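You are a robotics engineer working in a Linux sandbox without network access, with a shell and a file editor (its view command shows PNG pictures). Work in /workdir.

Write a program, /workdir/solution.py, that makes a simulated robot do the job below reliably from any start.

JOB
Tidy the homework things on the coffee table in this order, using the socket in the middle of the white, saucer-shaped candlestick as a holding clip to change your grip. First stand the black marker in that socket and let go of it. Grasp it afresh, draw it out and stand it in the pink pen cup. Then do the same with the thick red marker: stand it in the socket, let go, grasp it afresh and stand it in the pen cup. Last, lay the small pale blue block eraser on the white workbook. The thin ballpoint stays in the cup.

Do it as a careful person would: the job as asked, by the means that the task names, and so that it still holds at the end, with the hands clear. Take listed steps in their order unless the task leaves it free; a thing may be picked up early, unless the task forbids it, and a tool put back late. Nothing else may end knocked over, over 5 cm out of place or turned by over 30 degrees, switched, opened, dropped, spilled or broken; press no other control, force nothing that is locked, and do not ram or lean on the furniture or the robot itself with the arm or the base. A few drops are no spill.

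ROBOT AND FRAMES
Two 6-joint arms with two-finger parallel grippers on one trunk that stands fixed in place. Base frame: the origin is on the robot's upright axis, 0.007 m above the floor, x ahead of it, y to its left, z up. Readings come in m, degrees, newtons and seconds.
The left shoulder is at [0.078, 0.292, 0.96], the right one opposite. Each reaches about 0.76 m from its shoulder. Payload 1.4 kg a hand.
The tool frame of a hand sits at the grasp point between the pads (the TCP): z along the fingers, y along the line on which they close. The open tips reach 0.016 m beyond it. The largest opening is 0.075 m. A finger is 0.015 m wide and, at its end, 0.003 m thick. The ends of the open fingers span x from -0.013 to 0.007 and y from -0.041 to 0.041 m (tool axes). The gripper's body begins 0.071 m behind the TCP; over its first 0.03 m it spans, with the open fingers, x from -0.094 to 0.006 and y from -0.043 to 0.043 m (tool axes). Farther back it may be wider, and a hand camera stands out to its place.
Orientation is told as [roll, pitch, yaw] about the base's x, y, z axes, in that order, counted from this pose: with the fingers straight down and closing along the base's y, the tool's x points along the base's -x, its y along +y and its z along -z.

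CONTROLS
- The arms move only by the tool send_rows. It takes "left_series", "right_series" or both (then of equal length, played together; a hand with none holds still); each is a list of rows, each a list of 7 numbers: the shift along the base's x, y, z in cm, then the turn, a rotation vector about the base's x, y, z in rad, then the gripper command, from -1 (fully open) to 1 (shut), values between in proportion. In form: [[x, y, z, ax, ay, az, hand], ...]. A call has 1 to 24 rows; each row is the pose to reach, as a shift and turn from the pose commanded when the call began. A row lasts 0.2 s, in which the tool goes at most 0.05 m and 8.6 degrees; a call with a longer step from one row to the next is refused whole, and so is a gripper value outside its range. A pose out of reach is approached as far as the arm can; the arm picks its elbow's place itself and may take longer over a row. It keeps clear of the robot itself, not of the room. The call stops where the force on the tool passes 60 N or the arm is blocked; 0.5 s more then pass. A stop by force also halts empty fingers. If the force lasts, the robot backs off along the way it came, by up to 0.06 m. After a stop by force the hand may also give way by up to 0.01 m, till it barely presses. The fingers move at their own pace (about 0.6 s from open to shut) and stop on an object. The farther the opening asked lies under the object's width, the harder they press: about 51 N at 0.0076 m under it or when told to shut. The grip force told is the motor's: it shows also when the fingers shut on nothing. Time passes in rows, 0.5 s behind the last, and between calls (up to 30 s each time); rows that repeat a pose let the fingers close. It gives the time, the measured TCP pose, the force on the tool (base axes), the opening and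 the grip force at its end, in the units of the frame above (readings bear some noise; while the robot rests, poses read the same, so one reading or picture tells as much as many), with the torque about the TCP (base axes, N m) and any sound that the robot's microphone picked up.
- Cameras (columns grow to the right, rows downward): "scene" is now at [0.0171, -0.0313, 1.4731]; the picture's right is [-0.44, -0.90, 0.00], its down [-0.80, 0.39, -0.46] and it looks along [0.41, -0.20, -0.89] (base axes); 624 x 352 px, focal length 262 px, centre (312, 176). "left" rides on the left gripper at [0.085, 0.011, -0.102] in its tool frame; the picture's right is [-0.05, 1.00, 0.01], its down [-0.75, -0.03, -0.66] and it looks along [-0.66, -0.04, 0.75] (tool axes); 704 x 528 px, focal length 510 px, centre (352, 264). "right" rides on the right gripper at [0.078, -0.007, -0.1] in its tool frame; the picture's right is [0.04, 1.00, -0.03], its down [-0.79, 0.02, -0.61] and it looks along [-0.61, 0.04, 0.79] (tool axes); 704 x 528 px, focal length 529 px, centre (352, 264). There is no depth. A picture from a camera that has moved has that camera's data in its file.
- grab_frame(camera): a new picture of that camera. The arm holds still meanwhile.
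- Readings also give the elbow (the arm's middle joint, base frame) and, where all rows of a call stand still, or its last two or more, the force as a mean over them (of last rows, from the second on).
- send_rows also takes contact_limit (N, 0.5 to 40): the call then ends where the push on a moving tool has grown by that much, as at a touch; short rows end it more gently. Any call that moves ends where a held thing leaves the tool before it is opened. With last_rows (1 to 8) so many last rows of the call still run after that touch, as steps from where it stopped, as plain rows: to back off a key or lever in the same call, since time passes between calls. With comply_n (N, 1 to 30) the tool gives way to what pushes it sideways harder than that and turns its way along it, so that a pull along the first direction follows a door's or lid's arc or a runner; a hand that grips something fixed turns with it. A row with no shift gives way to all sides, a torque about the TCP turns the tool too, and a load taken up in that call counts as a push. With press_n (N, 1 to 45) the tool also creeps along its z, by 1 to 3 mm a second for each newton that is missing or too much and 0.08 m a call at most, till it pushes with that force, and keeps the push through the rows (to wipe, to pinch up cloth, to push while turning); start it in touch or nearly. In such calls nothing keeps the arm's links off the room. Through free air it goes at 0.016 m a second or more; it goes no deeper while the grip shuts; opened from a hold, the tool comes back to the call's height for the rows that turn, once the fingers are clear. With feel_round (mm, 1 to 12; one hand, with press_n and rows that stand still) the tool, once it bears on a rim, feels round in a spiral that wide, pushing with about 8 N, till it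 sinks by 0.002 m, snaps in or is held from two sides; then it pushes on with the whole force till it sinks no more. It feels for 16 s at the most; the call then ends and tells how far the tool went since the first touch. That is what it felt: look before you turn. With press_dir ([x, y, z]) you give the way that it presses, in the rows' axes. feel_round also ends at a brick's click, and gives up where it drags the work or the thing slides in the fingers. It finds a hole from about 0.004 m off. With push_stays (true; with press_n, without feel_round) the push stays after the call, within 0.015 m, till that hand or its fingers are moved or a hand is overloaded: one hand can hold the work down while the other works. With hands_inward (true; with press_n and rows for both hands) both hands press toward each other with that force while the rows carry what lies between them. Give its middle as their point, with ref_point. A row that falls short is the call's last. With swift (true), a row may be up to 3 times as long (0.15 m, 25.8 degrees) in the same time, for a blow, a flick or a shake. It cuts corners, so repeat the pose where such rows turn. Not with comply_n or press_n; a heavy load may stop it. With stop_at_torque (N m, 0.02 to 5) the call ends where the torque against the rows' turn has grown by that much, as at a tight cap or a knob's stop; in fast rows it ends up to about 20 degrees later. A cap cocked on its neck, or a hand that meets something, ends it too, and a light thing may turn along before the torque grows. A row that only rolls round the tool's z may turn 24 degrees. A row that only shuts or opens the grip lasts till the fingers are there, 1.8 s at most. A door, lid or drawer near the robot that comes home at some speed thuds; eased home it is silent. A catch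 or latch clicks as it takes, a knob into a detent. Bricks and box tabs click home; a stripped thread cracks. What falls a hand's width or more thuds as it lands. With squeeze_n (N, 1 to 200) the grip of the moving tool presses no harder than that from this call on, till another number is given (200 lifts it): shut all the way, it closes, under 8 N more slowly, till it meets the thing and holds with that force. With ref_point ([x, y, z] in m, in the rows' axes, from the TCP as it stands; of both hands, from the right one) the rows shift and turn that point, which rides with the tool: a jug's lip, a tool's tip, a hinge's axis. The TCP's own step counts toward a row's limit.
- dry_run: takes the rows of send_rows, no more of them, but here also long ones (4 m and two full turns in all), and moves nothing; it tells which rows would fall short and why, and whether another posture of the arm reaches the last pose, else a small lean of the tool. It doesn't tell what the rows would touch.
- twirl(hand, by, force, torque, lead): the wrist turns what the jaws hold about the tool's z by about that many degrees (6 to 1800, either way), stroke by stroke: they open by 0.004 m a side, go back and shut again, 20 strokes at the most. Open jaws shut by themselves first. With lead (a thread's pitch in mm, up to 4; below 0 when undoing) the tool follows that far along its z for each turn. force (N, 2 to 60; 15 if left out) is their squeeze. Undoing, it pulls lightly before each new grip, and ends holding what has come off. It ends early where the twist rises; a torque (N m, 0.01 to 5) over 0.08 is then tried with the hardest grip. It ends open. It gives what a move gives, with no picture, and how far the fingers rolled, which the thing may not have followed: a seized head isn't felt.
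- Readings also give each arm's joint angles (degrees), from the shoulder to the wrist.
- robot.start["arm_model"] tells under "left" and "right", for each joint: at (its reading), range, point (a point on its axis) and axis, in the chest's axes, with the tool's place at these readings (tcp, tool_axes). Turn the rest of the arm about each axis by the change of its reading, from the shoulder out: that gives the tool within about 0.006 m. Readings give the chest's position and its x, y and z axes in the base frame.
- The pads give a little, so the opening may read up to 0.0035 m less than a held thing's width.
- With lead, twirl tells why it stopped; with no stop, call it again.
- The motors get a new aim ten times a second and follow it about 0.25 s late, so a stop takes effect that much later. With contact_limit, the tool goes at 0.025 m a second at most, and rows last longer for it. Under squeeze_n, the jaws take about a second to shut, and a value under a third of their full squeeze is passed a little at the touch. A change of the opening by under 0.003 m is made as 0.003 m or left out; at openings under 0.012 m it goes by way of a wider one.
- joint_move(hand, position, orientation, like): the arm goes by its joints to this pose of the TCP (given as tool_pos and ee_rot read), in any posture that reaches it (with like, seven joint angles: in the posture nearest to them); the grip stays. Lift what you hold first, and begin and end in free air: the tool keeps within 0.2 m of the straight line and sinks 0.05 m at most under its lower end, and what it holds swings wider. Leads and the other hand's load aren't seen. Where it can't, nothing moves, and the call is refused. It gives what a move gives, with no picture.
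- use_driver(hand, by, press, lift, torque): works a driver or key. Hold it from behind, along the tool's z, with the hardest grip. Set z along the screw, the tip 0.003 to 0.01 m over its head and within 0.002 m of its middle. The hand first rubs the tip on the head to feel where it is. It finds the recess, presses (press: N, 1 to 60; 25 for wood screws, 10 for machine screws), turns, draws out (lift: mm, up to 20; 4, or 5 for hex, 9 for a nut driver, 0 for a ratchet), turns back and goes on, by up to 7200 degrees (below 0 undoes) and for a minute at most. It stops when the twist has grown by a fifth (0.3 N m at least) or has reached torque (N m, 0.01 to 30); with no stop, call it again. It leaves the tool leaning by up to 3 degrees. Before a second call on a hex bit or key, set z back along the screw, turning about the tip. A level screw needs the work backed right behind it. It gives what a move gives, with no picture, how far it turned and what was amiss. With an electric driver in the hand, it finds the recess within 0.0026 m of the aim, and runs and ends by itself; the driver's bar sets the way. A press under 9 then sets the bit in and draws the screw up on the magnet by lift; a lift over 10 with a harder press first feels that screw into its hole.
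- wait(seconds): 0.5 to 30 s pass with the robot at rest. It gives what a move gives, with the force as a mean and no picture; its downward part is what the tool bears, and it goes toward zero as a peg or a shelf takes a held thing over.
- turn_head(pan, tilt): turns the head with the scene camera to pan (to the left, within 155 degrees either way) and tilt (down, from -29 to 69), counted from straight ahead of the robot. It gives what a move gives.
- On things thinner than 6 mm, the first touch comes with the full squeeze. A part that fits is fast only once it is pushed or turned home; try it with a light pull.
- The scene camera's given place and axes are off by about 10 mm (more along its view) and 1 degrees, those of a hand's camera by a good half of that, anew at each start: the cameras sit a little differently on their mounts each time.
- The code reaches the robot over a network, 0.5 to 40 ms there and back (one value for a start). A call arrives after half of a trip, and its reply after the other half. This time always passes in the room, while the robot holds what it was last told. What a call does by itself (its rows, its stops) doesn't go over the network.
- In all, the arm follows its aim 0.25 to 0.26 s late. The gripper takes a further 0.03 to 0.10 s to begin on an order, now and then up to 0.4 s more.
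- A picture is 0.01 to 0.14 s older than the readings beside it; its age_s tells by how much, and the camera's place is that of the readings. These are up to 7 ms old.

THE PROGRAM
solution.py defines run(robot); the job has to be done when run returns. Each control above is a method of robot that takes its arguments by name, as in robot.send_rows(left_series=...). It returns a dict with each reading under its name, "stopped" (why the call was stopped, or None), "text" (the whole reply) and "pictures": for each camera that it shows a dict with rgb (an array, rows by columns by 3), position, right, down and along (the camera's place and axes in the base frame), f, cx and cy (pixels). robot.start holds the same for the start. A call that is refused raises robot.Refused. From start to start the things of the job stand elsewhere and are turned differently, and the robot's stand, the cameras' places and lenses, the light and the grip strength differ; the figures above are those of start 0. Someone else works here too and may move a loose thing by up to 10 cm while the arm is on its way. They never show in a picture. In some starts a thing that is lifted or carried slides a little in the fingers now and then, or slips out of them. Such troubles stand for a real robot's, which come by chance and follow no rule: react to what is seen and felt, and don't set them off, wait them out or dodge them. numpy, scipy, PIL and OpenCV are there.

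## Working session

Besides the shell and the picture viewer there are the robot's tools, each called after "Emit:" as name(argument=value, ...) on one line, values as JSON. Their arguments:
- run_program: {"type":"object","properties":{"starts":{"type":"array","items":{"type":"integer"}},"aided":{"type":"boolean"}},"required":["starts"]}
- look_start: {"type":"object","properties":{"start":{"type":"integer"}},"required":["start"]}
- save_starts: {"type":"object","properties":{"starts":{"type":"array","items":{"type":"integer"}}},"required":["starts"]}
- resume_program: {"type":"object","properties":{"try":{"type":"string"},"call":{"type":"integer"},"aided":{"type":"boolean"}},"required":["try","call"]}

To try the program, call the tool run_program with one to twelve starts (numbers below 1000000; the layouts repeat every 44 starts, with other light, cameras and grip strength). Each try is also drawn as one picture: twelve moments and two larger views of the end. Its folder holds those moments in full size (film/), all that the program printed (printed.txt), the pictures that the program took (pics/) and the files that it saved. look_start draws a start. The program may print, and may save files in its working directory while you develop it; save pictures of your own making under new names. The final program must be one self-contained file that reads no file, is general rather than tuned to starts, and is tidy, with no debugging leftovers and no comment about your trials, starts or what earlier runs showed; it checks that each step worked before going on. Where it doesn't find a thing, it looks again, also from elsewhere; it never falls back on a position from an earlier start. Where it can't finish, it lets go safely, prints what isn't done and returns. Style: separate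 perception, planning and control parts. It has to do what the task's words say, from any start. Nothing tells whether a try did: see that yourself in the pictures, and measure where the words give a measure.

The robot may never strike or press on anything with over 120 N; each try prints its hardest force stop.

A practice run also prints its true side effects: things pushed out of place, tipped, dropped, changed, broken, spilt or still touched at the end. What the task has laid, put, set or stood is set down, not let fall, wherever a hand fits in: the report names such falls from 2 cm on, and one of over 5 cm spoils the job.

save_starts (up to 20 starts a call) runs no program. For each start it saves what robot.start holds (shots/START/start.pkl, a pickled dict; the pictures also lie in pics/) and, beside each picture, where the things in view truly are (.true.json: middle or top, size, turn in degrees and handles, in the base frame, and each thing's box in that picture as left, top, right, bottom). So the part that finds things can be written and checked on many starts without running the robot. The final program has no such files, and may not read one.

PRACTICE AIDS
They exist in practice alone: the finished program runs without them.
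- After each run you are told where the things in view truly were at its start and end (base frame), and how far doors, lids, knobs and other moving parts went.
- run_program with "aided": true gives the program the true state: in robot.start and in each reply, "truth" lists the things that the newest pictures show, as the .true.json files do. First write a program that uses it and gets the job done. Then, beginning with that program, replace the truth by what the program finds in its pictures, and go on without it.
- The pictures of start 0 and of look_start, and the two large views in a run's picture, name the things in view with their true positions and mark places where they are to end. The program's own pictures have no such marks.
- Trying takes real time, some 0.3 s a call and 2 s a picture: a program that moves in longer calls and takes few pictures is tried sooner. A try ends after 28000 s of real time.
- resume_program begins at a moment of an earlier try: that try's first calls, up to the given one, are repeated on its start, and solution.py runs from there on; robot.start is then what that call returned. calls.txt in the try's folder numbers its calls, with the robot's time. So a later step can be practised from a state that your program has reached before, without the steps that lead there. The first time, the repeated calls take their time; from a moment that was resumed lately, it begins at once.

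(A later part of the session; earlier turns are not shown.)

```bash
cd /workdir/dev && wc -l parts/*.py && cat parts/p6_job.py
```

```text
   210 parts/p1_geometry.py
   520 parts/p2_fit.py
   130 parts/p2b_pens.py
   244 parts/p3_world.py
   379 parts/p4_plan.py
   172 parts/p5_control.py
   492 parts/p6_job.py
  2147 total


# ======================================================================================
# The job
# ======================================================================================

GOOD_PLAN = 0.004


class Scout:
    """Looks about with the head and the hands, and keeps the world up to date."""

    def __init__(self, robot, arms, world):
        self.robot, self.arms, self.world = robot, arms, world

    def travel(self, arm, joints):
        """Take an arm to these joints by a clear way, with the other arm parked."""
        if norm(arm.other.joints() - parked(arm.other.side)) > 0.3 and norm(joints - parked(arm.side)) > 0.3:
            self.travel(arm.other, parked(arm.other.side))
        space = Space(arm, self.world, other_stays=True)
        waypoints, clearance = space.route(arm.joints(), joints)
        if clearance < min(0, space.clearance(arm.joints())) - 0.003:
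            raise Setback(f'the {arm.side} arm has no clear way')
        arm.follow(waypoints)

    def go(self, arm, pose):
        self.travel(arm, arm.joints_for(pose))

    def rise(self, arm):
        """Lift a hand straight out from among the things."""
        poses = shift(times(np.arange(0, 0.19, 0.02), Z)) @ arm.pose()
        joints = arm.joints_for(poses)
        clearance = np.minimum(Space(arm, self.world).clearance(joints), 0.035)
        best = np.where(arm.linkage().margin(joints) > -0.002, clearance, -1).argmax()
        if best:
            arm.glide(poses[best])

    def park(self):
        for arm in sorted(self.arms.values(), key=lambda arm: -arm.pose()[2, 3]):
            if norm(arm.joints() - parked(arm.side)) > 0.3:
                self.travel(arm, parked(arm.side))

    def scene_view(self, toward=None):
        if toward is not None:
            self.robot.turn_head(pan=float(np.arctan2(toward[1], toward[0]) / DEG), tilt=66)
        view = SceneView(self.robot.grab_frame(camera='scene')['pictures']['scene'], self.world.scene_mount)
        stand = [(STAND_EDGE_X, -0.4), (STAND_EDGE_X, 0.4), (-0.1, 0.4), (-0.1, -0.4)]
        view.hide(view.project(np.c_[stand, [STAND_Z] * 4]), margin=1)
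        for arm in self.arms.values():
            links = [origin(f) for f in arm.linkage().frames(arm.joints())]
            for link, radius in zip(zip(links, links[1:]), (0.04, 0.04, 0.04, 0.035)):
                distance = norm(np.mean(link, 0) - origin(view.camera()))
                view.hide(view.project(np.array(link)), margin=int(radius / distance * view.focal))
        return view

    def survey(self):
        """Find the things roughly with the head camera, beginning with the cup."""
        world = self.world
        self.park()
        for pan in (0, -40, 40, -80, 80):
            view = self.scene_view(heading(pan * DEG))
            cup = world.detect(view, CUP, 0.5 * heading(pan * DEG), 0.45)
            candlestick = cup and world.detect(view, CANDLESTICK, cup.position(), 0.3, least=0.4)
            if candlestick:
                break
        else:
            raise Setback('the pen cup and the candlestick are not in sight')
        others = [world.detect(view, kind, cup.position(), radius, least=0.55)
                  for kind, radius in ((WORKBOOK, 0.48), (ERASER, 0.33), (RED, 0.3))]
        for found in filter(None, [cup, candlestick, *others]):
            world.sighted(found, view, same_within=0)
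        world.refine()
        self.calibrate(self.nearest_arm(world.things[CANDLESTICK].position()))
        world.supported += [world.things[kind].position() for kind in (CUP, CANDLESTICK)]
        return True

    def glance(self, kind):
        """Where the head camera sees a thing, if it does."""
        world = self.world
        if kind is BLACK:
            return None
        if not any(arm.load for arm in self.arms.values()):
            self.park()
        view = self.scene_view(world.last_place[CUP])
        found = world.detect(view, kind, world.last_place[CUP], 0.5, least=0.45)
        return found and found.position()

    def nearest_arm(self, point):
        """The arm to look at a point with: one that is at work anyway, unless it is much farther."""
        def effort(arm):
            busy = norm(arm.joints() - parked(arm.side)) > 0.3
            return (norm((point - origin(arm.linkage().root)) * LEVEL)
                    - 0.1 * arm.calibration.done - 0.08 * busy - bool(arm.load))

        return min(self.arms.values(), key=effort)

    def calibrate(self, arm):
        """Learn an arm's errors from views of its fingers, the candlestick and the cup."""
        if arm.calibration.done:
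            return
        world, views = self.world, []
        before = world.things[CANDLESTICK].position()
        arm.open()
        for joints in plan_calibration(arm, world, 6):
            self.travel(arm, joints)
            views.append(arm.look())
        world.sightings += fit_fingers(views)
        seen = 0
        for view in views:
            view.hide_hand()
            for kind in (CANDLESTICK, CUP):
                found = world.detect(view, kind, world.things[kind].position(), 0.09, UNSURE_LIFTS)
                seen += bool(found) and world.sighted(found, view, same_within=np.inf) < 0.15
        world.refine()
        world.shift_pens(world.things[CANDLESTICK].position() - before)
        if seen < 6:
            raise Setback(f'the {arm.side} camera did not see the candlestick and the cup')
        arm.calibration.done = True

    def look_at(self, points, **wishes):
        arm = self.nearest_arm(points.mean(0))
        self.calibrate(arm)
        self.travel(arm, plan_view(arm, self.world, points, **wishes))
        return arm.look()

    def check(self, view, kind, centre=None, radius=0.12):
        """Look for a resting thing in a picture; gives how far it is from its believed place."""
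        world = self.world
        detect = world.detect_pen if isinstance(kind, Pen) else world.detect
        found = detect(view, kind, world.things[kind].position() if centre is None else centre, radius)
        if not found:
            return np.nan
        gap = world.sighted(found, view)
        world.refine()
        return gap

    def areas(self, kind):
        """Where to search for a thing, the likeliest place first."""
        places = self.world.last_place
        yield places.get(kind, places.get(RED if kind is BLACK else None))
        yield self.glance(kind)
        back = np.arctan2(-places[CUP][1], -places[CUP][0])
        for angle in (25, -25, 80, -80, 150, -150):
            yield places[CUP] + 0.21 * heading(back + angle * DEG)

    def search(self, kind, area):
        """Look over a part of the table for a resting thing."""
        area = np.r_[area[:2], self.world.table.height()]
        self.check(self.look_at(area + disc(0.15, 0.045), distances=(0.35, 0.52)), kind, area, 0.2)

    def confirm(self, kind):
        """Look at a thing where it is believed to be, till two pictures agree on its place."""
        views, gap = [], np.inf
        while gap >= 0.012 and len(views) < 4:
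            views.append(self.look_at(outskirts(self.world.things[kind]), unlike=views[-1:],
                                      distances=(0.22, 0.42 + 0.12 * (kind is WORKBOOK))))
            gap = self.check(views[-1], kind)
        neighbour = kind is BLACK and self.world.things.get(RED)
        if neighbour and Outline(neighbour, views[-1]).visible.mean() > 0.6:
            self.check(views[-1], RED)
        return gap < 0.012

    def see_on_paper(self):
        """Look from several sides whether the eraser lies where it was laid."""
        views = []
        for _ in range(3):
            views.append(self.look_at(outskirts(self.world.things[ERASER]), tilts=(18, 40), unlike=views))
            if self.world.shows_on_paper(views[-1]):
                return True
        return False

    def find(self, kind):
        """Look for a resting thing where it is believed to be, then elsewhere."""
        world = self.world
        areas, area = (area for area in self.areas(kind) if area is not None), None
        while True:
            with contextlib.suppress(OutOfSight):
                if area is not None:
                    self.search(kind, area)
                if kind in world.things and self.confirm(kind):
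                    world.supported.append(world.things[kind].position())
                    return True
            if kind not in (CUP, CANDLESTICK):
                world.things.pop(kind, None)
            area = next(areas, None)
            if area is None:
                return False

    def find_standing(self, pen, holder):
        """Look from several sides at how the pens lean in a holder; tells whether this one is there."""
        world = self.world
        points = lathe((0.05, 0.01), (0.04, 0.12), (0.05, 0.2))[::3]
        tilts = (6, 26) if holder is CUP else (24, 45)
        views = []
        for _ in range(4):
            views.append(self.look_at(world.things[holder].position() + points, distances=(0.27, 0.4),
                                      tilts=tilts, unlike=views))
            if self.check(views[-1], holder) > 0.01:
                del views[:-1]
            if len(views) > 1 and pen in world.sight_standing(views, pen, holder):
                return True
        return False

    def locate(self, pen, holders):
        """In which of these holders a marker stands (None: it lies on the table)."""
        world = self.world
        believed, known = world.holder_of(pen), world.things.get(pen)
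        for holder in sorted(holders, key=lambda holder: holder is not believed):
            if self.find_standing(pen, holder) if holder else self.find(pen):
                return holder
            world.things.pop(pen, None)
        if believed is not CUP:
            raise Setback(f'the {pen.name} is not to be found')
        print(f'The {pen.name} was let go in the cup and is nowhere else, but is not plainly seen there.')
        known.carrier, world.things[pen] = world.things[CUP], known
        return CUP


class Hands:
    """Takes things up and puts them down."""

    def __init__(self, arms, world, scout):
        self.arms, self.world, self.scout = arms, world, scout
        self.doubted = {}

    def expect(self, seen, kind):
        """Break off for a new look at a thing that isn't seen, unless such a look found it unmoved."""
        position = self.world.things[kind].position()
        if not seen and norm(position - self.doubted.pop(kind, np.inf)) > 0.012:
            self.doubted[kind] = position
            raise Setback(f'the {kind.name} is not seen where it was')

    def pick(self, arm, kind, grip):
        """Take a resting thing off the table."""
        world, scout = self.world, self.scout
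        opening = pick_opening(world, kind, grip)
        scout.calibrate(arm)
        scout.go(arm, shift(0.06 * Z) @ footing(world.things[kind]) @ grip)
        view = arm.look()
        if kind is not ERASER:
            self.expect(world.track_pen(view, kind), kind)
        elif not scout.check(view, kind, radius=0.02) < 0.015:
            self.expect(False, kind)
        arm.open(opening)
        goal = footing(world.things[kind]) @ grip
        arm.approach(goal, -Z, (0.04, 0.027, 0.008))
        if arm.touch_down(goal, beyond=-0.001 if kind is ERASER else 0.008) < -0.009:
            raise Setback(f'the fingers did not get down beside the {kind.name}')
        arm.grasp(world.things[kind])
        del world.things[kind]
        arm.glide(shift(0.05 * Z) @ arm.pose())

    def lay(self, arm, spot, grip):
        """Set the load down on a footing and let go."""
        kind = arm.load.kind
        arm.approach(spot @ grip, -Z, [0.03])
        arm.touch_down(spot @ grip, beyond=0.025)
        arm.open(arm.opening + 0.018)
        self.world.put(kind, spot)
        self.world.last_place[kind] = origin(spot)
        arm.glide(shift(0.06 * Z) @ arm.pose())
        arm.open()

    def fetch(self, kind, grips):
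        """Take a thing in one of these grips; if none is in reach, only lay it where one will be."""
        merit, arm, grip = plan_pick(self.arms, self.world, kind, grips)
        relay = plan_relay(self.arms, self.world, kind, grips) if merit < GOOD_PLAN else [-1]
        if max(merit, relay[0]) < -0.02:
            raise Setback(f'the {kind.name} cannot be reached')
        if merit > relay[0] - 0.002:
            self.pick(arm, kind, grip)
            return arm
        _, arm, grip, spot = relay
        self.pick(arm, kind, grip)
        self.scout.go(arm, shift(0.05 * Z) @ spot @ grip)
        self.lay(arm, spot, grip)
        return None

    def aim_at_socket(self, arm):
        """Hover with a marker and look at its lower end and the socket; gives the pose to end at."""
        world, views = self.world, []
        socket, load = world.things[CANDLESTICK], arm.load
        stance = plan_socket_stance(arm, world)

        def above(height, beyond=0.0):
            away = -unit(axis(stance @ load.grip(), 0) * LEVEL)
            return shift(socket.position() + beyond * away) @ stance @ shift(height * Z) @ arm.load.grip()

        self.scout.go(arm, above(0.1))
        for height, beyond in ((0.065, 0.008), (0.045, 0), (0.038, 0)):
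            views.append(arm.look())
            seen = socket is not world.things[CANDLESTICK]
            found = world.detect_socket(views[-1], socket, 0.003 if seen else 0.016)
            self.expect(found or seen or len(views) != 2, CANDLESTICK)
            socket = found or socket
            arm.load = measure_held(load, views)
            arm.descend_to(above(height, beyond))
        return above(0), -axis(stance, 2)

    def let_stand(self, arm, holder, opening):
        """Let go of a marker whose lower end is down in a holder, and draw the hand back."""
        world, pen = self.world, arm.load.kind
        stance = shift(-world.things[holder].position()) @ arm.pose() @ inverse(arm.load.grip())
        arm.open(opening)
        world.put(holder, footing(world.things[holder]))
        world.things[pen] = world.standing(pen, holder, origin(stance), axis(stance, 2))
        world.last_place[pen] = world.things[holder].position()
        arm.glide(shift(0.025 * Z) @ arm.pose() @ shift(-0.05 * Z))
        arm.open()

    def stand_in_socket(self, arm):
        goal, way = self.aim_at_socket(arm)
        mouth = shift((SOCKET_FLOOR - SOCKET_TOP) * way) @ goal
        if arm.touch_down(mouth, 0.012, way) < np.inf or arm.touch_down(goal, 0.02, way) == np.inf:
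            raise Setback(f'the {arm.load.kind.name} did not go into the socket')
        self.let_stand(arm, CANDLESTICK, FULLY_OPEN)

    def regrasp(self, pen):
        """Grasp the marker in the socket afresh and draw it out."""
        world, scout = self.world, self.scout
        merit, arm, grip = plan_regrasp(self.arms, world, pen)
        if merit < -0.015:
            raise Setback(f'the {pen.name} cannot be taken from the socket to the cup')
        scout.calibrate(arm)
        scout.go(arm, lower_end(world.things[pen]) @ grip @ shift(-0.06 * Z))
        view = arm.look()
        holder_shows = Outline(world.things[CANDLESTICK], view).visible.mean() > 0.4
        if holder_shows:
            self.expect(scout.check(view, CANDLESTICK) < 0.01, CANDLESTICK)
        self.expect(world.track_pen(view, pen) or holder_shows, pen)
        arm.open(0.045)
        foot = lower_end(world.things[pen])
        arm.approach(foot @ grip, axis(foot @ grip, 2), (0.035, 0.012, 0))
        arm.grasp(world.things[pen])
        del world.things[pen]
        world.put(CANDLESTICK, footing(world.things[CANDLESTICK]))
        pivot = world.things[CANDLESTICK].position() + 0.02 * Z
        upright = shift(pivot) @ swing(axis(foot, 2), Z) @ shift(-pivot) @ arm.pose()
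        arm.glide(shift(0.008 * Z) @ upright, pace=0.3)
        arm.approach(shift(0.06 * Z) @ upright, Z, (0.045, 0.03, 0))
        return arm

    def stand_in_cup(self, arm):
        world, scout, pen = self.world, self.scout, arm.load.kind
        stance = plan_cup_stance(arm, world)

        def above(height):
            return shift(world.things[CUP].position()) @ stance @ shift(height * Z) @ arm.load.grip()

        scout.go(arm, above(CUP_HOVER))
        view = arm.look()
        arm.load = measure_held(arm.load, [view])
        if Outline(world.things[CUP], view).visible.mean() < 0.4:
            view = scout.scene_view()
        self.expect(scout.check(view, CUP, radius=0.05) < 0.015, CUP)
        arm.descend_to(above(CUP_TOP + 0.005))
        if not -0.014 < arm.touch_down(above(0), 0.025, -axis(stance, 2)) < np.inf:
            raise Setback(f'the {pen.name} did not go down to the bottom of the cup')
        self.let_stand(arm, CUP, 0.035)

    def lay_on_workbook(self, arm):
        world, scout = self.world, self.scout
        spots, dislike = workbook_spots(world)
        _, spot, grip = plan_laying(arm, world, spots, dislike, without=[WORKBOOK])
        scout.go(arm, shift(0.06 * Z) @ spot @ grip)
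        self.expect(scout.check(scout.scene_view(), WORKBOOK, radius=0.04) < 0.02, WORKBOOK)
        self.lay(arm, spot, grip)

    def put_down(self, arm):
        """Get rid of a load safely: on a free spot, else in the socket, else right beneath."""
        spots, room = free_spots(self.world, arm.load.kind, 600)
        merit, spot, grip = plan_laying(arm, self.world, spots, np.maximum(0.025 - room, 0))
        try:
            if merit < -0.002 and arm.load.kind is not ERASER:
                self.stand_in_socket(arm)
            else:
                self.scout.go(arm, shift(0.05 * Z) @ spot @ grip)
                self.lay(arm, spot, grip)
        except Setback:
            if arm.load:
                arm.touch_down(arm.pose(), beyond=0.2)
                arm.open()

    def recover(self):
        """After a setback, get both hands free and clear."""
        for arm in self.arms.values():
            self.scout.rise(arm)
            if arm.load:
                self.put_down(arm)
                self.scout.rise(arm)
            if arm.lost:
                self.world.last_place.update([arm.lost])
                arm.lost = None
            arm.open()


class Job:
    """Looks at how far each part of the job has got, and takes the next step from there."""

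    def __init__(self, robot):
        self.arms = {side: Arm(robot, side) for side in SIDES}
        self.arms['left'].other, self.arms['right'].other = self.arms['right'], self.arms['left']
        self.world = World()
        self.scout = Scout(robot, self.arms, self.world)
        self.hands = Hands(self.arms, self.world, self.scout)
        self.stood_in_socket = set()

    def persist(self, advance, setbacks=7):
        """Advance a part of the job till it is seen to be done."""
        troubled = False
        for _ in range(20):
            try:
                if troubled:
                    self.hands.recover()
                troubled = False
                if advance():
                    return
            except Setback as setback:
                troubled, setbacks = True, setbacks - 1
                if not setbacks:
                    raise
                print(f'Trying again: {setback}.')
        raise Setback('too many attempts')

    def deliver(self, arm, put, look_again, attempts=4):
        """Put a load in its place, looking at that place again after a failure."""
        for left in reversed(range(attempts)):
            try:
                return put(arm)
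            except Setback as setback:
                if not left or not arm.load:
                    raise
                print(f'Trying again: {setback}.')
                self.scout.rise(arm)
                look_again()

    def look_over_table(self):
        for kind in (ERASER, RED, WORKBOOK):
            self.scout.find(kind)
        self.scout.find_standing(BALLPOINT, CUP)
        return True

    def advance_marker(self, pen):
        scout, hands = self.scout, self.hands
        holder = scout.locate(pen, [CANDLESTICK] + [CUP] * (pen in self.stood_in_socket) + [None])
        if holder is CANDLESTICK:
            self.stood_in_socket.add(pen)
            self.deliver(hands.regrasp(pen), hands.stand_in_cup, lambda: scout.find_standing(BALLPOINT, CUP))
        elif holder is None:
            arm = hands.fetch(pen, grips_for_socket(self.arms, self.world, pen))
            if arm:
                self.deliver(arm, hands.stand_in_socket, lambda: scout.find(CANDLESTICK))
        return holder is CUP

    def advance_eraser(self):
        scout, hands, world = self.scout, self.hands, self.world

        def laid():
            return ERASER in world.things and world.on_workbook(world.things[ERASER].corners())

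        if not scout.find(WORKBOOK):
            raise Setback('the workbook is not to be found')
        if not (laid() and scout.see_on_paper() or scout.find(ERASER)):
            raise Setback('the eraser is not to be found')
        if laid():
            return True
        arm = hands.fetch(ERASER, grips_for_workbook(self.arms, world))
        if arm:
            self.deliver(arm, hands.lay_on_workbook, lambda: scout.find(WORKBOOK))
        return False

    def run(self):
        parts = {'find the table': self.scout.survey,
                 'look over the things': self.look_over_table,
                 'stand the black marker in the cup': lambda: self.advance_marker(BLACK),
                 'stand the red marker in the cup': lambda: self.advance_marker(RED),
                 'lay the eraser on the workbook': self.advance_eraser}
        try:
            for name in list(parts):
                self.persist(parts[name])
                del parts[name]
        except Setback as setback:
            print(f'Not done, as {setback}:', '; '.join(parts) + '.')
        try:
            self.hands.recover()
            self.scout.park()
        except Setback as setback:
            print(f'The hands are not drawn back, as {setback}.')


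def run(robot):
    Job(robot).run()
```

```bash
cd /workdir/dev && cat parts/p5_control.py parts/p4_plan.py
```

```text
# ======================================================================================
# Control
# ======================================================================================

class Setback(Exception):
    """A step did not go as planned; the job looks again and decides what to do."""


class OutOfSight(Setback):
    """A place cannot be looked at."""


class Arm:
    """Moves one arm in true coordinates, allowing for its calibration and its joints' friction."""

    FRICTION_LAG = np.array([0.19, 0.72, 0.22, 0.25, 0.36, 0.26]) * DEG + BACKLASH

    def __init__(self, robot, side):
        self.robot, self.side, self.calibration = robot, side, Calibration(side)
        self.other = self.load = self.lost = None
        self.grip = -1.0
        self.told_joints, self.backlash, self.lag = np.zeros((3, 6))
        self.note(robot.start)
        self.look(robot.start['pictures'].get(side))

    def note(self, reply):
        rotation = Rotation.from_euler('xyz', reply[self.side + '_ee_rot'], degrees=True)
        told = frame(rotation.as_matrix(), reply[self.side + '_tool_pos']) @ FINGERS_DOWN
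        before, self.told_joints = self.told_joints, self.calibration.nominal.joints(told)
        self.backlash = np.clip(self.backlash + before - self.told_joints, -BACKLASH, BACKLASH)
        self.opening = reply[self.side + '_gripper_width']

    def linkage(self):
        return self.calibration.linkage()

    def offset(self, told):
        """How far the joints truly are from these readings, apart from their backlash."""
        calibration = self.calibration
        return calibration.joint_error.value + self.view.slack.value + calibration.nominal.droop(told)

    def readings_for(self, joints):
        return joints - self.offset(joints - self.offset(joints))

    def joints(self):
        return self.told_joints + self.offset(self.told_joints) + self.backlash

    def joints_for(self, poses):
        return self.linkage().joints(poses)

    def pose(self):
        return self.linkage().tool(self.joints())

    def mount(self):
        return self.view.mount()

    def look(self, picture=None):
        picture = picture or self.robot.grab_frame(camera=self.side)['pictures'][self.side]
        self.view = HandView(picture, self.calibration, self.told_joints, self.backlash, self.opening)
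        return self.masked(self.view) if self.calibration.done else self.view

    def masked(self, view):
        view.hide_hand()
        if self.load:
            view.hide(Outline(self.load, view).pixels, margin=3)
        return view

    def blank_view(self):
        """The latest view with only the hand, as it is now, masked: for planning the next."""
        view = copy.copy(self.view)
        view.opening = self.opening
        return self.masked(view)

    def send(self, changes):
        """Play rows, each given as a shift and a rotation vector from where the call begins."""
        rows = [[*map(float, np.r_[100 * moved, turned]), self.grip] for moved, turned in changes]
        try:
            reply = self.robot.send_rows(**{self.side + '_series': rows})
        except self.robot.Refused as refusal:
            raise Setback(f'a move was refused: {refusal}') from refusal
        self.note(reply)
        if self.load and self.opening < 0.006:
            self.lost, self.load = (self.load.kind, origin(self.pose() @ self.load.local())), None
            raise Setback(f'the {self.lost[0].name} slipped out of the fingers')
        if reply['stopped']:
            raise Setback(f"the {self.side} arm stopped: {reply['stopped']}")

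    def follow(self, waypoints, pace=1.0):
        """Go through joint waypoints; the command leads each joint by its friction lag."""
        corners = self.readings_for(np.vstack([self.joints(), waypoints]))
        fine = np.linspace(corners[:-1], corners[1:], 40, axis=1).reshape(-1, 6)
        poses = self.calibration.nominal.tool(fine)
        steps = inverse(poses[:-1]) @ poses[1:]
        rows = np.r_[0, np.cumsum(np.maximum(norm(origin(steps)) / 0.033, norm(turn_of(steps)) / (6 * DEG)))]
        eased = np.interp(np.linspace(0, 1, int(rows[-1] / pace) + 3), [0, 0.2, 0.8, 1], [0, 0.13, 0.87, 1])
        path = np.transpose([np.interp(eased * rows[-1], rows, column) for column in fine.T])
        commands = [path[0] + self.lag]
        for before, q in zip(path, path[1:]):
            self.lag = np.clip(self.lag + 12 * (q - before), -self.FRICTION_LAG, self.FRICTION_LAG)
            commands.append(q + self.lag)
        poses = self.calibration.nominal.tool(np.array(commands + commands[-1:]))
        for first in range(0, len(poses) - 1, 24):
            start, part = poses[first], poses[first + 1:first + 25]
            self.send(zip(origin(part) - origin(start), turn_of(part @ inverse(start))))

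    def glide(self, goal, pace=0.5):
        """Go in a straight line."""
        start = self.pose()
        part = np.linspace(0, 1, 7)[1:]
        poses = turn(times(part, turn_of(goal @ inverse(start)))) @ start
        poses[:, :3, 3] = origin(start) + times(part, origin(goal) - origin(start))
        self.follow(self.joints_for(poses), pace)

    def approach(self, goal, way, gaps):
        """Go to a pose by stops at these distances before it; no joint that bears weight reverses."""
        for gap in gaps:
            if dot(origin(goal) - origin(self.pose()), way) > gap + 0.001:
                self.glide(shift(-gap * way) @ goal)

    def descend_to(self, goal):
        """Come to a pose from above, as the arm does most exactly."""
        if self.joints_for(goal)[1] < self.joints()[1] + 0.7 * DEG:
            self.glide(shift(0.03 * Z) @ goal)
        self.approach(goal, -Z, [0.006])
        self.glide(goal)

    def inch(self, offset):
        """A short step that the joints' friction has already been taken up for."""
        joints = np.array([self.joints(), self.joints_for(shift(offset) @ self.pose())])
        start, end = self.calibration.nominal.tool(self.readings_for(joints))
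        moved, turned = origin(end) - origin(start), turn_of(end @ inverse(start))
        self.send([(moved / 2, turned / 2), (moved, turned)])

    def touch_down(self, goal, beyond, way=-Z):
        """Go on till the tool or its load is borne; gives how far beyond the goal that was."""
        def depth():
            return dot(origin(self.pose()) - origin(goal), way)

        pressed = 0.0
        while depth() < beyond:
            before = depth()
            step = np.clip(0.3 * abs(before), 0.003, 0.009)
            astray = origin(self.pose()) - origin(goal) - before * way
            self.inch(step * way - np.clip(0.4 * astray, -0.001, 0.001))
            pressed = max(0.0, pressed + step - (depth() - before) - 0.0003)
            if pressed > 0.0017 + 0.45 * step:
                reached = depth()
                if not self.load:
                    self.inch(-pressed * way)
                return min(reached, beyond)
        return np.inf

    def open(self, opening=FULLY_OPEN):
        self.load = None
        if abs(opening - self.opening) > 0.002 or self.grip == 1:
            self.grip = float(max(-1, 1 - 2 * opening / FULLY_OPEN))
            self.send([(0 * Z, 0 * Z)] * 3)

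    def grasp(self, body):
        """Shut the fingers on a thing and note how it sits between them."""
        before, self.grip = self.opening, 1.0
        self.send([(0 * Z, 0 * Z)] * 4)
        held = inverse(self.pose()) @ body.pose()
        width = body.kind.extent()[abs(held[1, :3]).argmax()]
        if not width - 0.007 < self.opening < width + 0.006:
            self.open(before)
            raise Setback(f'the fingers did not shut on the {body.kind.name}')
        if isinstance(body.kind, Pen):
            along = unit(axis(held, 2) * [1, 0, 1])
            held = frame(np.transpose([np.cross(Y, along), Y, along]), origin(held) * [1, 0, 1])
        self.load = Held(body.kind, held)


# ======================================================================================
# Planning, 1: free space, routes and viewpoints
# ======================================================================================

RANDOM = np.random.default_rng(0)
FINGERS_DOWN = turn(np.pi * Y)
FINGERTIP = np.array([0.005, 0.0, 0.0155])
ENOUGH = 0.012  # clearance or reach margin beyond which a plan gets no better
EXPLORED_RADIUS, CLUTTER_HEIGHT = 0.25, 0.15  # farther from the known things, others may stand

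# The hand as balls (x, y, z, radius) in mm; a finger's y counts from its pad. Fingertips and
# loads are meant to touch things, so their balls are smaller by ENOUGH.
FINGER_BALLS = np.array([(2, 1.5, 13, -10), (0, 3, -2, -8), (-16, 3, -2, -8), (0, 6, -22, 4),
                         (-34, 5, -24, 5), (-2, 11, -48, 13), (-32, 9, -50, 13), (-60, 6, -48, 12),
                         (-85, 6, -60, 13), (-4, 13, -72, 14), (-45, 10, -72, 14)]) / 1000
BODY_BALLS = np.array([(x, y, -88, 24) for x in (-76, -44, -12) for y in (-25, 25)]
                      + [(-44, 0, z, 43) for z in (-115, -155, -190)] + [(40, 0, -115, 18)]) / 1000


class Space:
    """The room that one arm has, with its present load and a given opening."""

    def __init__(self, arm, world, opening=None, without=(), loaded=True, other_stays=False):
        self.linkage, self.floor = arm.linkage(), world.table.height()
        self.explored = KDTree(np.reshape(world.supported + list(world.last_place.values()), (-1, 3))[:, :2])
        self.capsules = world.capsules(without) + [(0 * Z, 0.85 * Z, 0.09)]
        self.capsules.append((*(np.outer([-0.4, 0.4], Y) + [STAND_EDGE_X - 0.03, 0, STAND_Z - 0.06]), 0.045))
        joints = arm.other.joints() if other_stays else parked(arm.other.side)
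        other = [origin(f) for f in arm.other.linkage().frames(joints)[1:]]
        self.capsules += [(a, b, 0.065) for a, b in zip(other, other[1:])]
        finger = FINGER_BALLS + [0, (arm.opening if opening is None else opening) / 2, 0, 0]
        balls = [finger, finger * [1, -1, 1, 1], BODY_BALLS, np.r_[origin(arm.mount()), 0.022]]
        load = arm.load
        self.leeway = 0.07 if load else 0.4
        if load and loaded:
            extent = load.kind.extent()
            spine = np.outer(np.linspace(-0.5, 0.5, 15), np.eye(3)[extent.argmax()] * np.ptp(extent))
            middle = (load.kind.corners.min(0) + load.kind.corners.max(0)) / 2
            balls.append(np.c_[place(load.local(), spine + middle), np.full(15, extent.min() / 2 - ENOUGH)])
        self.balls = np.vstack(balls)

    def clearance(self, q):
        _, elbow, wrist, _, tool = self.linkage.frames(q)
        forearm = np.linspace(origin(elbow), origin(wrist), 5, axis=-2)
        centres = np.concatenate([place(tool, self.balls[:, :3]), forearm], -2)
        height = centres[..., 2] - self.floor
        explored = EXPLORED_RADIUS - self.explored.query(centres[..., :2])[0]
        distance = np.clip(explored, height - CLUTTER_HEIGHT, height)
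        for a, b, radius in self.capsules:
            distance = np.minimum(distance, segment_distance(centres, a, b) - radius)
        return (distance - np.r_[self.balls[:, 3], [0.04] * 5]).min(-1)

    def ease(self, *stages, enough=ENOUGH):
        """For stacks of tool poses: the least of reach margin and clearance over the stages."""
        def least(*stages):
            joints = [self.linkage.joints(poses) for poses in stages]
            ease = np.min([np.minimum(self.linkage.margin(q) * 2, enough) for q in joints], 0)
            for q in joints:
                hopeful = ease > -0.001
                if hopeful.any():
                    ease[hopeful] = np.minimum(ease[hopeful], self.clearance(q[hopeful]))
            return ease

        return in_batches(least, *(poses.reshape(-1, 4, 4) for poses in stages)).reshape(stages[0].shape[:-2])

    def route(self, start, goal):
        """Joint waypoints of a short way that keeps well clear, and its least clearance."""
        best = np.linspace(start, goal, 4)
        for count, spread in ((1, 0), (120, 1.0), (60, 0.4), (60, 0.2)):
            paths = np.repeat(best[None], count, 0)
            if spread == 1.0:
                paths[1:, 1:3] = start + times(RANDOM.uniform([0, 0.6], [0.4, 1], (count - 1, 2)), goal - start)
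                paths[1:, 1:3] += times(RANDOM.uniform(0, 1, (count - 1, 2)), np.array([0, -35, 25, 10, 0, 0]) * DEG)
            noise = RANDOM.normal(0, np.array([5, 7, 9, 9, 6, 6]) * DEG, (count - 1, 2, 6))
            paths[1:, 1:3] += spread * noise * RANDOM.uniform(0.1, 1, (count - 1, 1, 1))
            q = np.linspace(paths[:, :-1], paths[:, 1:], 10, axis=2).reshape(count, -1, 6)
            steps = norm(np.gradient(q, axis=1) * [0.5, 0.5, 0.4, 0.25, 0.2, 0.12])
            clearance = self.clearance(q)
            tight = np.maximum(0.055 - clearance, 0) / 0.02
            strained = np.maximum(0.004 - self.linkage.margin(q), 0) / 0.002
            hand = origin(self.linkage.tool(q))
            astray = np.maximum(segment_distance(hand, hand[0, 0], hand[0, -1]) - self.leeway, 0) / 0.03
            cost = (steps * (1 + tight ** 4 + strained ** 2 + astray ** 2)).sum(1)
            best, least = paths[cost.argmin()], clearance[cost.argmin()].min()
            if count == 1 and cost[0] < 1.1 * steps.sum():
                break
        return best[1:], least


def viewpoints(arm, world, points, distances, tilts, count=5000):
    """Reachable joint poses whose picture would show the points.

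    Gives the joints, the camera poses and the share of the points in plain view.
    """
    view = arm.blank_view()
    roomy = cv2.erode(view.free, np.ones((25, 25)), borderValue=0)
    middle = (points.min(0) + points.max(0)) / 2
    lean = times(np.tan(RANDOM.uniform(*tilts, count) * DEG), heading(RANDOM.uniform(0, 7, count)))
    ray = unit(lean - Z)
    aim = view.rays(view.centre + RANDOM.uniform([-110, -190], [110, 10], (count, 2)))
    cameras = (shift(middle - times(RANDOM.uniform(*distances, count), ray)) @ swing(-Z, ray) @ FINGERS_DOWN
               @ turn(times(RANDOM.uniform(-np.pi, np.pi, count), Z)) @ swing(aim, Z))
    tools = cameras @ inverse(arm.mount())
    usable = Space(arm, world).ease(tools, enough=0.05) > 0.03
    cameras, tools = cameras[usable], tools[usable]
    if not len(tools):
        raise OutOfSight('no viewpoint is in reach')
    shown = sample(roomy, view.pixels(place(inverse(cameras), points)), cv2.INTER_NEAREST) > 0
    if CUP in world.things:
        cup = world.things[CUP].position()
        sight = np.linspace(points[None], origin(cameras)[:, None], 12)
        behind = (segment_distance(sight, cup + 0.03 * Z, cup + 0.1 * Z) < 0.05).any(0)
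        shown &= ~behind | (norm((points - cup) * LEVEL) < 0.07) & (points[:, 2] > cup[2] + 0.04)
    return arm.joints_for(tools), cameras, shown.mean(-1)


def outskirts(body):
    """Points on and just round a resting thing: what a good picture of it shows."""
    base = footing(body)
    corners = place(inverse(base), body.corners())
    low, high = corners.min(0) - 0.015 * LEVEL, corners.max(0) + 0.015 * LEVEL
    return place(base, np.stack(grid(*[np.linspace(*ends) for ends in zip(low, high, (4, 3, 2))]), -1))


def plan_view(arm, world, points, distances=(0.22, 0.42), tilts=(0, 35), unlike=()):
    """Joints for a near, steep view of the points, from another side than the views `unlike`."""
    q, cameras, shown = viewpoints(arm, world, points, distances, tilts)
    offset = origin(cameras) - points.mean(0)
    merit = 6 * shown - 3 * norm(offset) + 3 * unit(offset)[:, 2] - 0.12 * norm(q - arm.joints())
    novelty = 0.35
    for view in unlike:
        novelty = np.minimum(novelty, norm(unit(offset) - unit(origin(view.camera()) - points.mean(0))))
    return q[(merit + 4 * novelty).argmax()]


def plan_calibration(arm, world, count):
    """Views of the candlestick and the cup from postures that differ as much as possible."""
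    points = np.vstack([world.things[CANDLESTICK].corners()[::2], world.things[CUP].corners()[::8]])
    q, _, shown = viewpoints(arm, world, points, (0.25, 0.48), (0, 42), count=12000)
    q = q[shown >= min(0.9, np.quantile(shown, 0.7))]
    chosen = [q[norm(q - arm.joints()).argmin()]]
    while len(chosen) < count:
        gaps = norm((q[:, None] - chosen) * [1.5, 1.5, 1.2, 1, 1, 0.45]).min(1)
        chosen.append(q[gaps.argmax()])
    tours = np.array([[chosen[0], *rest] for rest in itertools.permutations(chosen[1:])])
    return tours[abs(np.diff(tours, axis=1)).max(-1).sum(1).argmin()]


def parked(side):
    return np.array([SIDES[side] * 48, 22, 108, 38, 0, 0]) * DEG


# ======================================================================================
# Planning, 2: grips and places
# ======================================================================================

class Grips:
    """Tool poses in a thing's frame, how much each is disliked, and each one's ease later on."""

    def __init__(self, poses, dislike):
        self.poses, self.dislike = poses, dislike
        self.later = {side: np.full(len(poses), ENOUGH) for side in SIDES}


def pen_grip(height, slant, pad):
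    """The tool's pose on a pen that rises along z from the origin; slant 0 is from above."""
    return shift(times(height, Z)) @ turn(times(np.pi - slant, Y)) @ turn(np.pi * Z) @ shift(-pad)


def lying_grips(pen, end, height, slant, bank):
    """Grips on a lying pen, in its footing; height counts from the plain (1) or cap end (-1)."""
    pad = FINGERTIP - pen.radius * (times(np.cos(slant), X) + times(np.sin(slant), Z))
    upright = pen_grip(height, slant, pad)
    lying = turn(times((1 - end) * np.pi / 2, Z)) @ pen.rest @ shift(-pen.length / 2 * Z)
    return lying @ turn(times(bank, Z)) @ upright, upright


def socket_stances(world):
    """Poses for the lower end of a pen in the socket, and how much each is disliked."""
    leans = np.vstack([0 * X] + [tilt * DEG * heading(np.arange(6) * 60 * DEG) for tilt in (3, 6)])
    lean, spin = grid(np.arange(len(leans)), np.arange(0, 360, 6) * DEG)
    floor = world.things[CANDLESTICK].position() + SOCKET_FLOOR * Z
    return shift(floor) @ turn(leans[lean]) @ turn(times(spin, Z)), 0.05 * norm(leans[lean])


def socket_ease(space, tools):
    return space.ease(tools, shift(0.1 * Z) @ tools, shift(0.025 * Z) @ tools @ shift(-0.05 * Z))


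def plan_socket_stance(arm, world):
    """How to stand the held marker in the socket, counted from the candlestick's middle."""
    stances, dislike = socket_stances(world)
    tools = stances @ arm.load.grip()
    ease = socket_ease(Space(arm, world, 0.06, loaded=False), tools)
    merit = ease - dislike - 0.0005 * abs(arm.joints_for(tools)[:, 5])
    return shift(-world.things[CANDLESTICK].position()) @ stances[merit.argmax()]


def grips_for_socket(arms, world, pen):
    """Grips on a lying marker from which the hand can turn it upright and see its lower end."""
    heights = np.arange(pen.length - 0.095, pen.length - 0.044, 0.01)
    slants = np.arange(50, 81, 6) * DEG
    bank, height, slant = grid(np.array([-9, 0, 9]) * DEG, heights, slants)
    poses, upright = lying_grips(pen, 1, height, slant, bank)
    grips = Grips(poses, 0.012 * abs(bank) + 0.03 * (slant - 63 * DEG) ** 2
                  + 0.04 * abs(height - heights[1]))
    stances, dislike = socket_stances(world)
    for side, arm in arms.items():
        space = Space(arm, world, 0.06, without=[pen])
        tools = stances @ upright[:len(heights) * len(slants), None]
        grips.later[side] = np.tile((socket_ease(space, tools) - dislike).max(1), 3)
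    return grips


def grips_for_carrying(kind):
    """Grips from above on a lying marker, or on the eraser by its sides or by its ends."""
    if kind is ERASER:
        way, slant, bank = grid(np.arange(8), np.arange(-48, 49, 12) * DEG, np.arange(-18, 19, 9) * DEG)
        yaw, off = np.c_[grid([0, np.pi], [-0.014, 0, 0.014]), grid([-np.pi / 2, np.pi / 2], 0)][:, way]
        by_ends = way >= 6
        bank = np.where(by_ends, 0.4 * bank, bank)
        poses = (shift(0.007 * Z + times(off, X)) @ turn(times(yaw, Z)) @ turn(times(bank, X))
                 @ turn(times(slant, Y)) @ FINGERS_DOWN @ shift([0.002, 0, -0.015]))
        return Grips(poses, 0.15 * abs(off) + 0.004 * abs(slant) + 0.016 * abs(bank) + 0.003 * by_ends)
    end, off, slant, bank = grid([1, -1], [-0.04, -0.02, 0, 0.03], np.array([42, 55, 70, 85, 100]) * DEG,
                                 np.array([-17, -9, 0, 9, 17]) * DEG)
    return Grips(lying_grips(kind, end, kind.length / 2 + off, slant, bank)[0],
                 0.04 * abs(off) + 0.07 * bank ** 2 + 0.008 * (slant - 75 * DEG) ** 2)


def lowering_ease(space, tools):
    return space.ease(tools, shift(0.05 * Z) @ tools)


def workbook_spots(world):
    """Footings for the eraser well inside the workbook, and how much each is disliked."""
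    x, y, yaw = grid(np.linspace(-0.09, 0.09, 7), np.linspace(-0.05, 0.05, 5), np.arange(0, 360, 20) * DEG)
    spots = shift(np.c_[x, y, 0 * x + WORKBOOK.extent()[2]]) @ turn(times(yaw, Z))
    return footing(world.things[WORKBOOK]) @ spots, 0.06 * np.hypot(x, 1.5 * y)


def grips_for_workbook(arms, world):
    grips = grips_for_carrying(ERASER)
    spots, dislike = workbook_spots(world)
    for side, arm in arms.items():
        space = Space(arm, world, 0.045, without=[ERASER, WORKBOOK])
        grips.later[side] = (lowering_ease(space, spots[::5] @ grips.poses[:, None]) - dislike[::5]).max(1)
    return grips


def plan_laying(arm, world, spots, dislike, without=()):
    """The best (merit, footing, grip) to lay the load down at one of these footings."""
    grips = [arm.load.kind.rest @ turn(roll * Z) @ inverse(arm.load.local()) for roll in (0, np.pi)]
    grip = min(grips, key=lambda grip: grip[2, 2])
    ease = lowering_ease(Space(arm, world, arm.opening + 0.02, without, loaded=False), spots @ grip)
    merit = ease - dislike - 0.0005 * norm(arm.joints_for(spots @ grip) - arm.joints())
    return merit.max(), spots[merit.argmax()], grip


def pick_opening(world, kind, grip):
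    """Wide for tolerance, but narrow where the fingers lean sideways or pass close to a neighbour."""
    if kind is ERASER:
        return np.where(abs(grip[..., 0, 1]) > 0.5, FULLY_OPEN, 0.045)
    middle = world.things[kind].position()
    gap = min(segment_distance(middle, a, b) - radius for a, b, radius in world.capsules([kind]))
    return np.maximum(np.minimum(2 * gap - 0.014, 0.036 - 0.05 * abs(grip[..., 2, 1])), 0.023).round(3)


def pick_merits(arm, world, kind, footings, grips):
    """For each footing and grip, how good it is to pick the thing up so with this arm."""
    later, openings = grips.later[arm.side], pick_opening(world, kind, grips.poses)
    merits = np.full((len(footings), len(later)), -1.0)
    for opening in np.unique(openings[later > 0]):
        these = (later > 0) & (openings == opening)
        ease = lowering_ease(Space(arm, world, opening, without=[kind]), footings[:, None] @ grips.poses[these])
        merits[:, these] = np.minimum(ease, later[these]) + 0.2 * (ease + later[these] - 2 * ENOUGH)
    return merits - grips.dislike - 0.001 * (not arm.calibration.done)


def plan_pick(arms, world, kind, grips):
    """The best (merit, arm, grip) for a thing as it lies."""
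    here = footing(world.things[kind])[None]
    options = [(pick_merits(arm, world, kind, here, grips)[0], arm) for arm in arms.values()]
    merits, arm = max(options, key=lambda option: option[0].max())
    return merits.max(), arm, grips.poses[merits.argmax()]


def free_spots(world, kind, count):
    """Footings clear of the other things, between places where the table is known to bear."""
    borne = np.vstack([world.supported, world.things[CANDLESTICK].corners()])
    hull = cv2.convexHull(borne[:, :2].astype(np.float32))
    tries = RANDOM.uniform(hull.min((0, 1)), hull.max((0, 1)), (30 * count, 2))
    inside = np.array([cv2.pointPolygonTest(hull, tuple(p), True) for p in tries]) > 0.005
    centres = np.c_[tries[inside], np.full(inside.sum(), world.table.height())]
    spots = shift(centres) @ turn(times(RANDOM.uniform(-np.pi, np.pi, len(centres)), Z))
    spine = place(spots, np.outer(np.linspace(-0.5, 0.5, 11), kind.extent().max() * X) + 0.008 * Z)
    room = np.min([segment_distance(spine, a, b) - r for a, b, r in world.capsules([kind])], (0, 2))
    roomy = np.argsort(-np.minimum(room, 0.025), kind='stable')[:count]
    return spots[roomy], room[roomy]


def plan_relay(arms, world, kind, grips):
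    """The best (merit, arm, grip, footing) to lay a thing on its way to where the wanted grip is in reach."""
    spots, room = free_spots(world, kind, 250 if kind is ERASER else 700)
    carrying = grips_for_carrying(kind)
    here, there = (np.array([pick_merits(arm, world, kind, footings, carrying) for arm in arms.values()])
                   for footings in (footing(world.things[kind])[None], spots))
    there = np.minimum(there, room[:, None] - 0.012)
    onward = np.max([pick_merits(arm, world, kind, spots, grips) for arm in arms.values()], (0, 2))[:, None]
    second_leg = np.minimum(there, np.minimum(there, onward).max(1, keepdims=True)).max((0, 2))[:, None]
    onward = np.maximum(onward, second_leg - 0.005) + 0.03 * np.minimum(room[:, None] - 0.05, 0)
    stages = np.broadcast_arrays(here, there, onward)
    merits = 0.8 * np.min(stages, 0) + 0.2 * np.mean(stages, 0)
    side, spot, grip = np.unravel_index(merits.argmax(), merits.shape)
    return merits.max(), list(arms.values())[side], carrying.poses[grip], spots[spot]


def cup_stances(world, pen, count=6):
    """Poses for a pen's lower end in the cup, clear of wall and other pens, and their dislike."""
    foot_way, foot_out, top_way, top_out = grid(np.arange(12) * 30 * DEG, [0.003, 0.007, 0.0105],
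                                                np.arange(18) * 20 * DEG, [0.005, 0.011, 0.017])
    foot = times(foot_out, heading(foot_way)) + CUP_FLOOR * Z
    lean = unit(times(top_out, heading(top_way)) + CUP_TOP * Z - foot)
    stances = shift(world.things[CUP].position() + foot) @ swing(Z, lean)
    spine = place(stances, np.outer(np.linspace(0.006, 0.23, 30), Z))
    room = np.minimum(CUP_FLOOR_RADIUS + 0.002 - foot_out, CUP_TOP_RADIUS - 0.01 - top_out) - pen.radius
    for other in world.pens_in(CUP):
        distance = segment_distance(spine, *pen_ends(other.pose(), other.kind)).min(1)
        room = np.minimum(room, distance - pen.radius - other.kind.radius)
    dislike = 0.01 * np.arccos(lean[:, 2]) - room
    best = [np.where(top_way == way, dislike, 1).argmin() for way in np.unique(top_way)]
    best = sorted(best, key=lambda i: dislike[i])[:count]
    stance, spin = grid(best, np.arange(0, 360, 12) * DEG)
    return stances[stance] @ turn(times(spin, Z)), 1.5 * (dislike[stance] - dislike.min())


CUP_HOVER = CUP_TOP + 0.025


def cup_ease(arm, world, pen, stances, grip):
    space = Space(arm, world, 0.035, without=[pen, CUP], loaded=False)
    return space.ease(stances @ shift(CUP_HOVER * Z) @ grip, stances @ grip)


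def plan_cup_stance(arm, world):
    """How to stand the held marker in the cup, counted from the cup's middle."""
    stances, dislike = cup_stances(world, arm.load.kind)
    ease = cup_ease(arm, world, arm.load.kind, stances, arm.load.grip())
    merit = ease - dislike - 0.0005 * norm(arm.joints_for(stances @ arm.load.grip()) - arm.joints())
    return shift(-world.things[CUP].position()) @ stances[merit.argmax()]


def lower_end(body):
    """The frame at a standing pen's lower end, with z up along the pen."""
    low, high = pen_ends(body.pose(), body.kind)
    return shift(low) @ swing(Z, unit(high - low))


def plan_regrasp(arms, world, pen):
    """The best (merit, arm, grip) near the top of the pen in the socket, with the cup in mind."""
    slants = np.array([-55, -40, -25, -12, 0, 10, 20, 32, 44, 56, 66]) * DEG
    hides_end = np.exp(-((slants - 38 * DEG) / (14 * DEG)) ** 2) + 1.2 * (slants < 0)
    upright = pen_grip(pen.length - 0.026 + 0 * slants, slants, np.array([-0.004, 0, 0.004]))
    grips = turn(times(np.arange(0, 360, 10) * DEG, Z)) @ upright[:, None]
    foot = lower_end(world.things[pen])
    stances, dislike = cup_stances(world, pen)
    options = []
    for arm in arms.values():
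        later = (cup_ease(arm, world, pen, stances, upright[:, None]) - dislike).max(1)[:, None]
        space = Space(arm, world, 0.045, without=[pen])
        now = space.ease(foot @ grips, foot @ grips @ shift(-0.06 * Z), shift(origin(foot) + 0.06 * Z) @ grips)
        twist = norm(arm.joints_for(foot @ grips)[..., 4:])
        merits = (0.8 * np.minimum(now, later) + 0.1 * (now + later) - 0.0005 * twist
                  - (0.005 * hides_end + 0.001 * abs(slants - 10 * DEG))[:, None]
                  - 0.002 * (not arm.calibration.done))
        options.append((merits.max(), arm, grips.reshape(-1, 4, 4)[merits.argmax()]))
    return max(options, key=lambda option: option[0])
```

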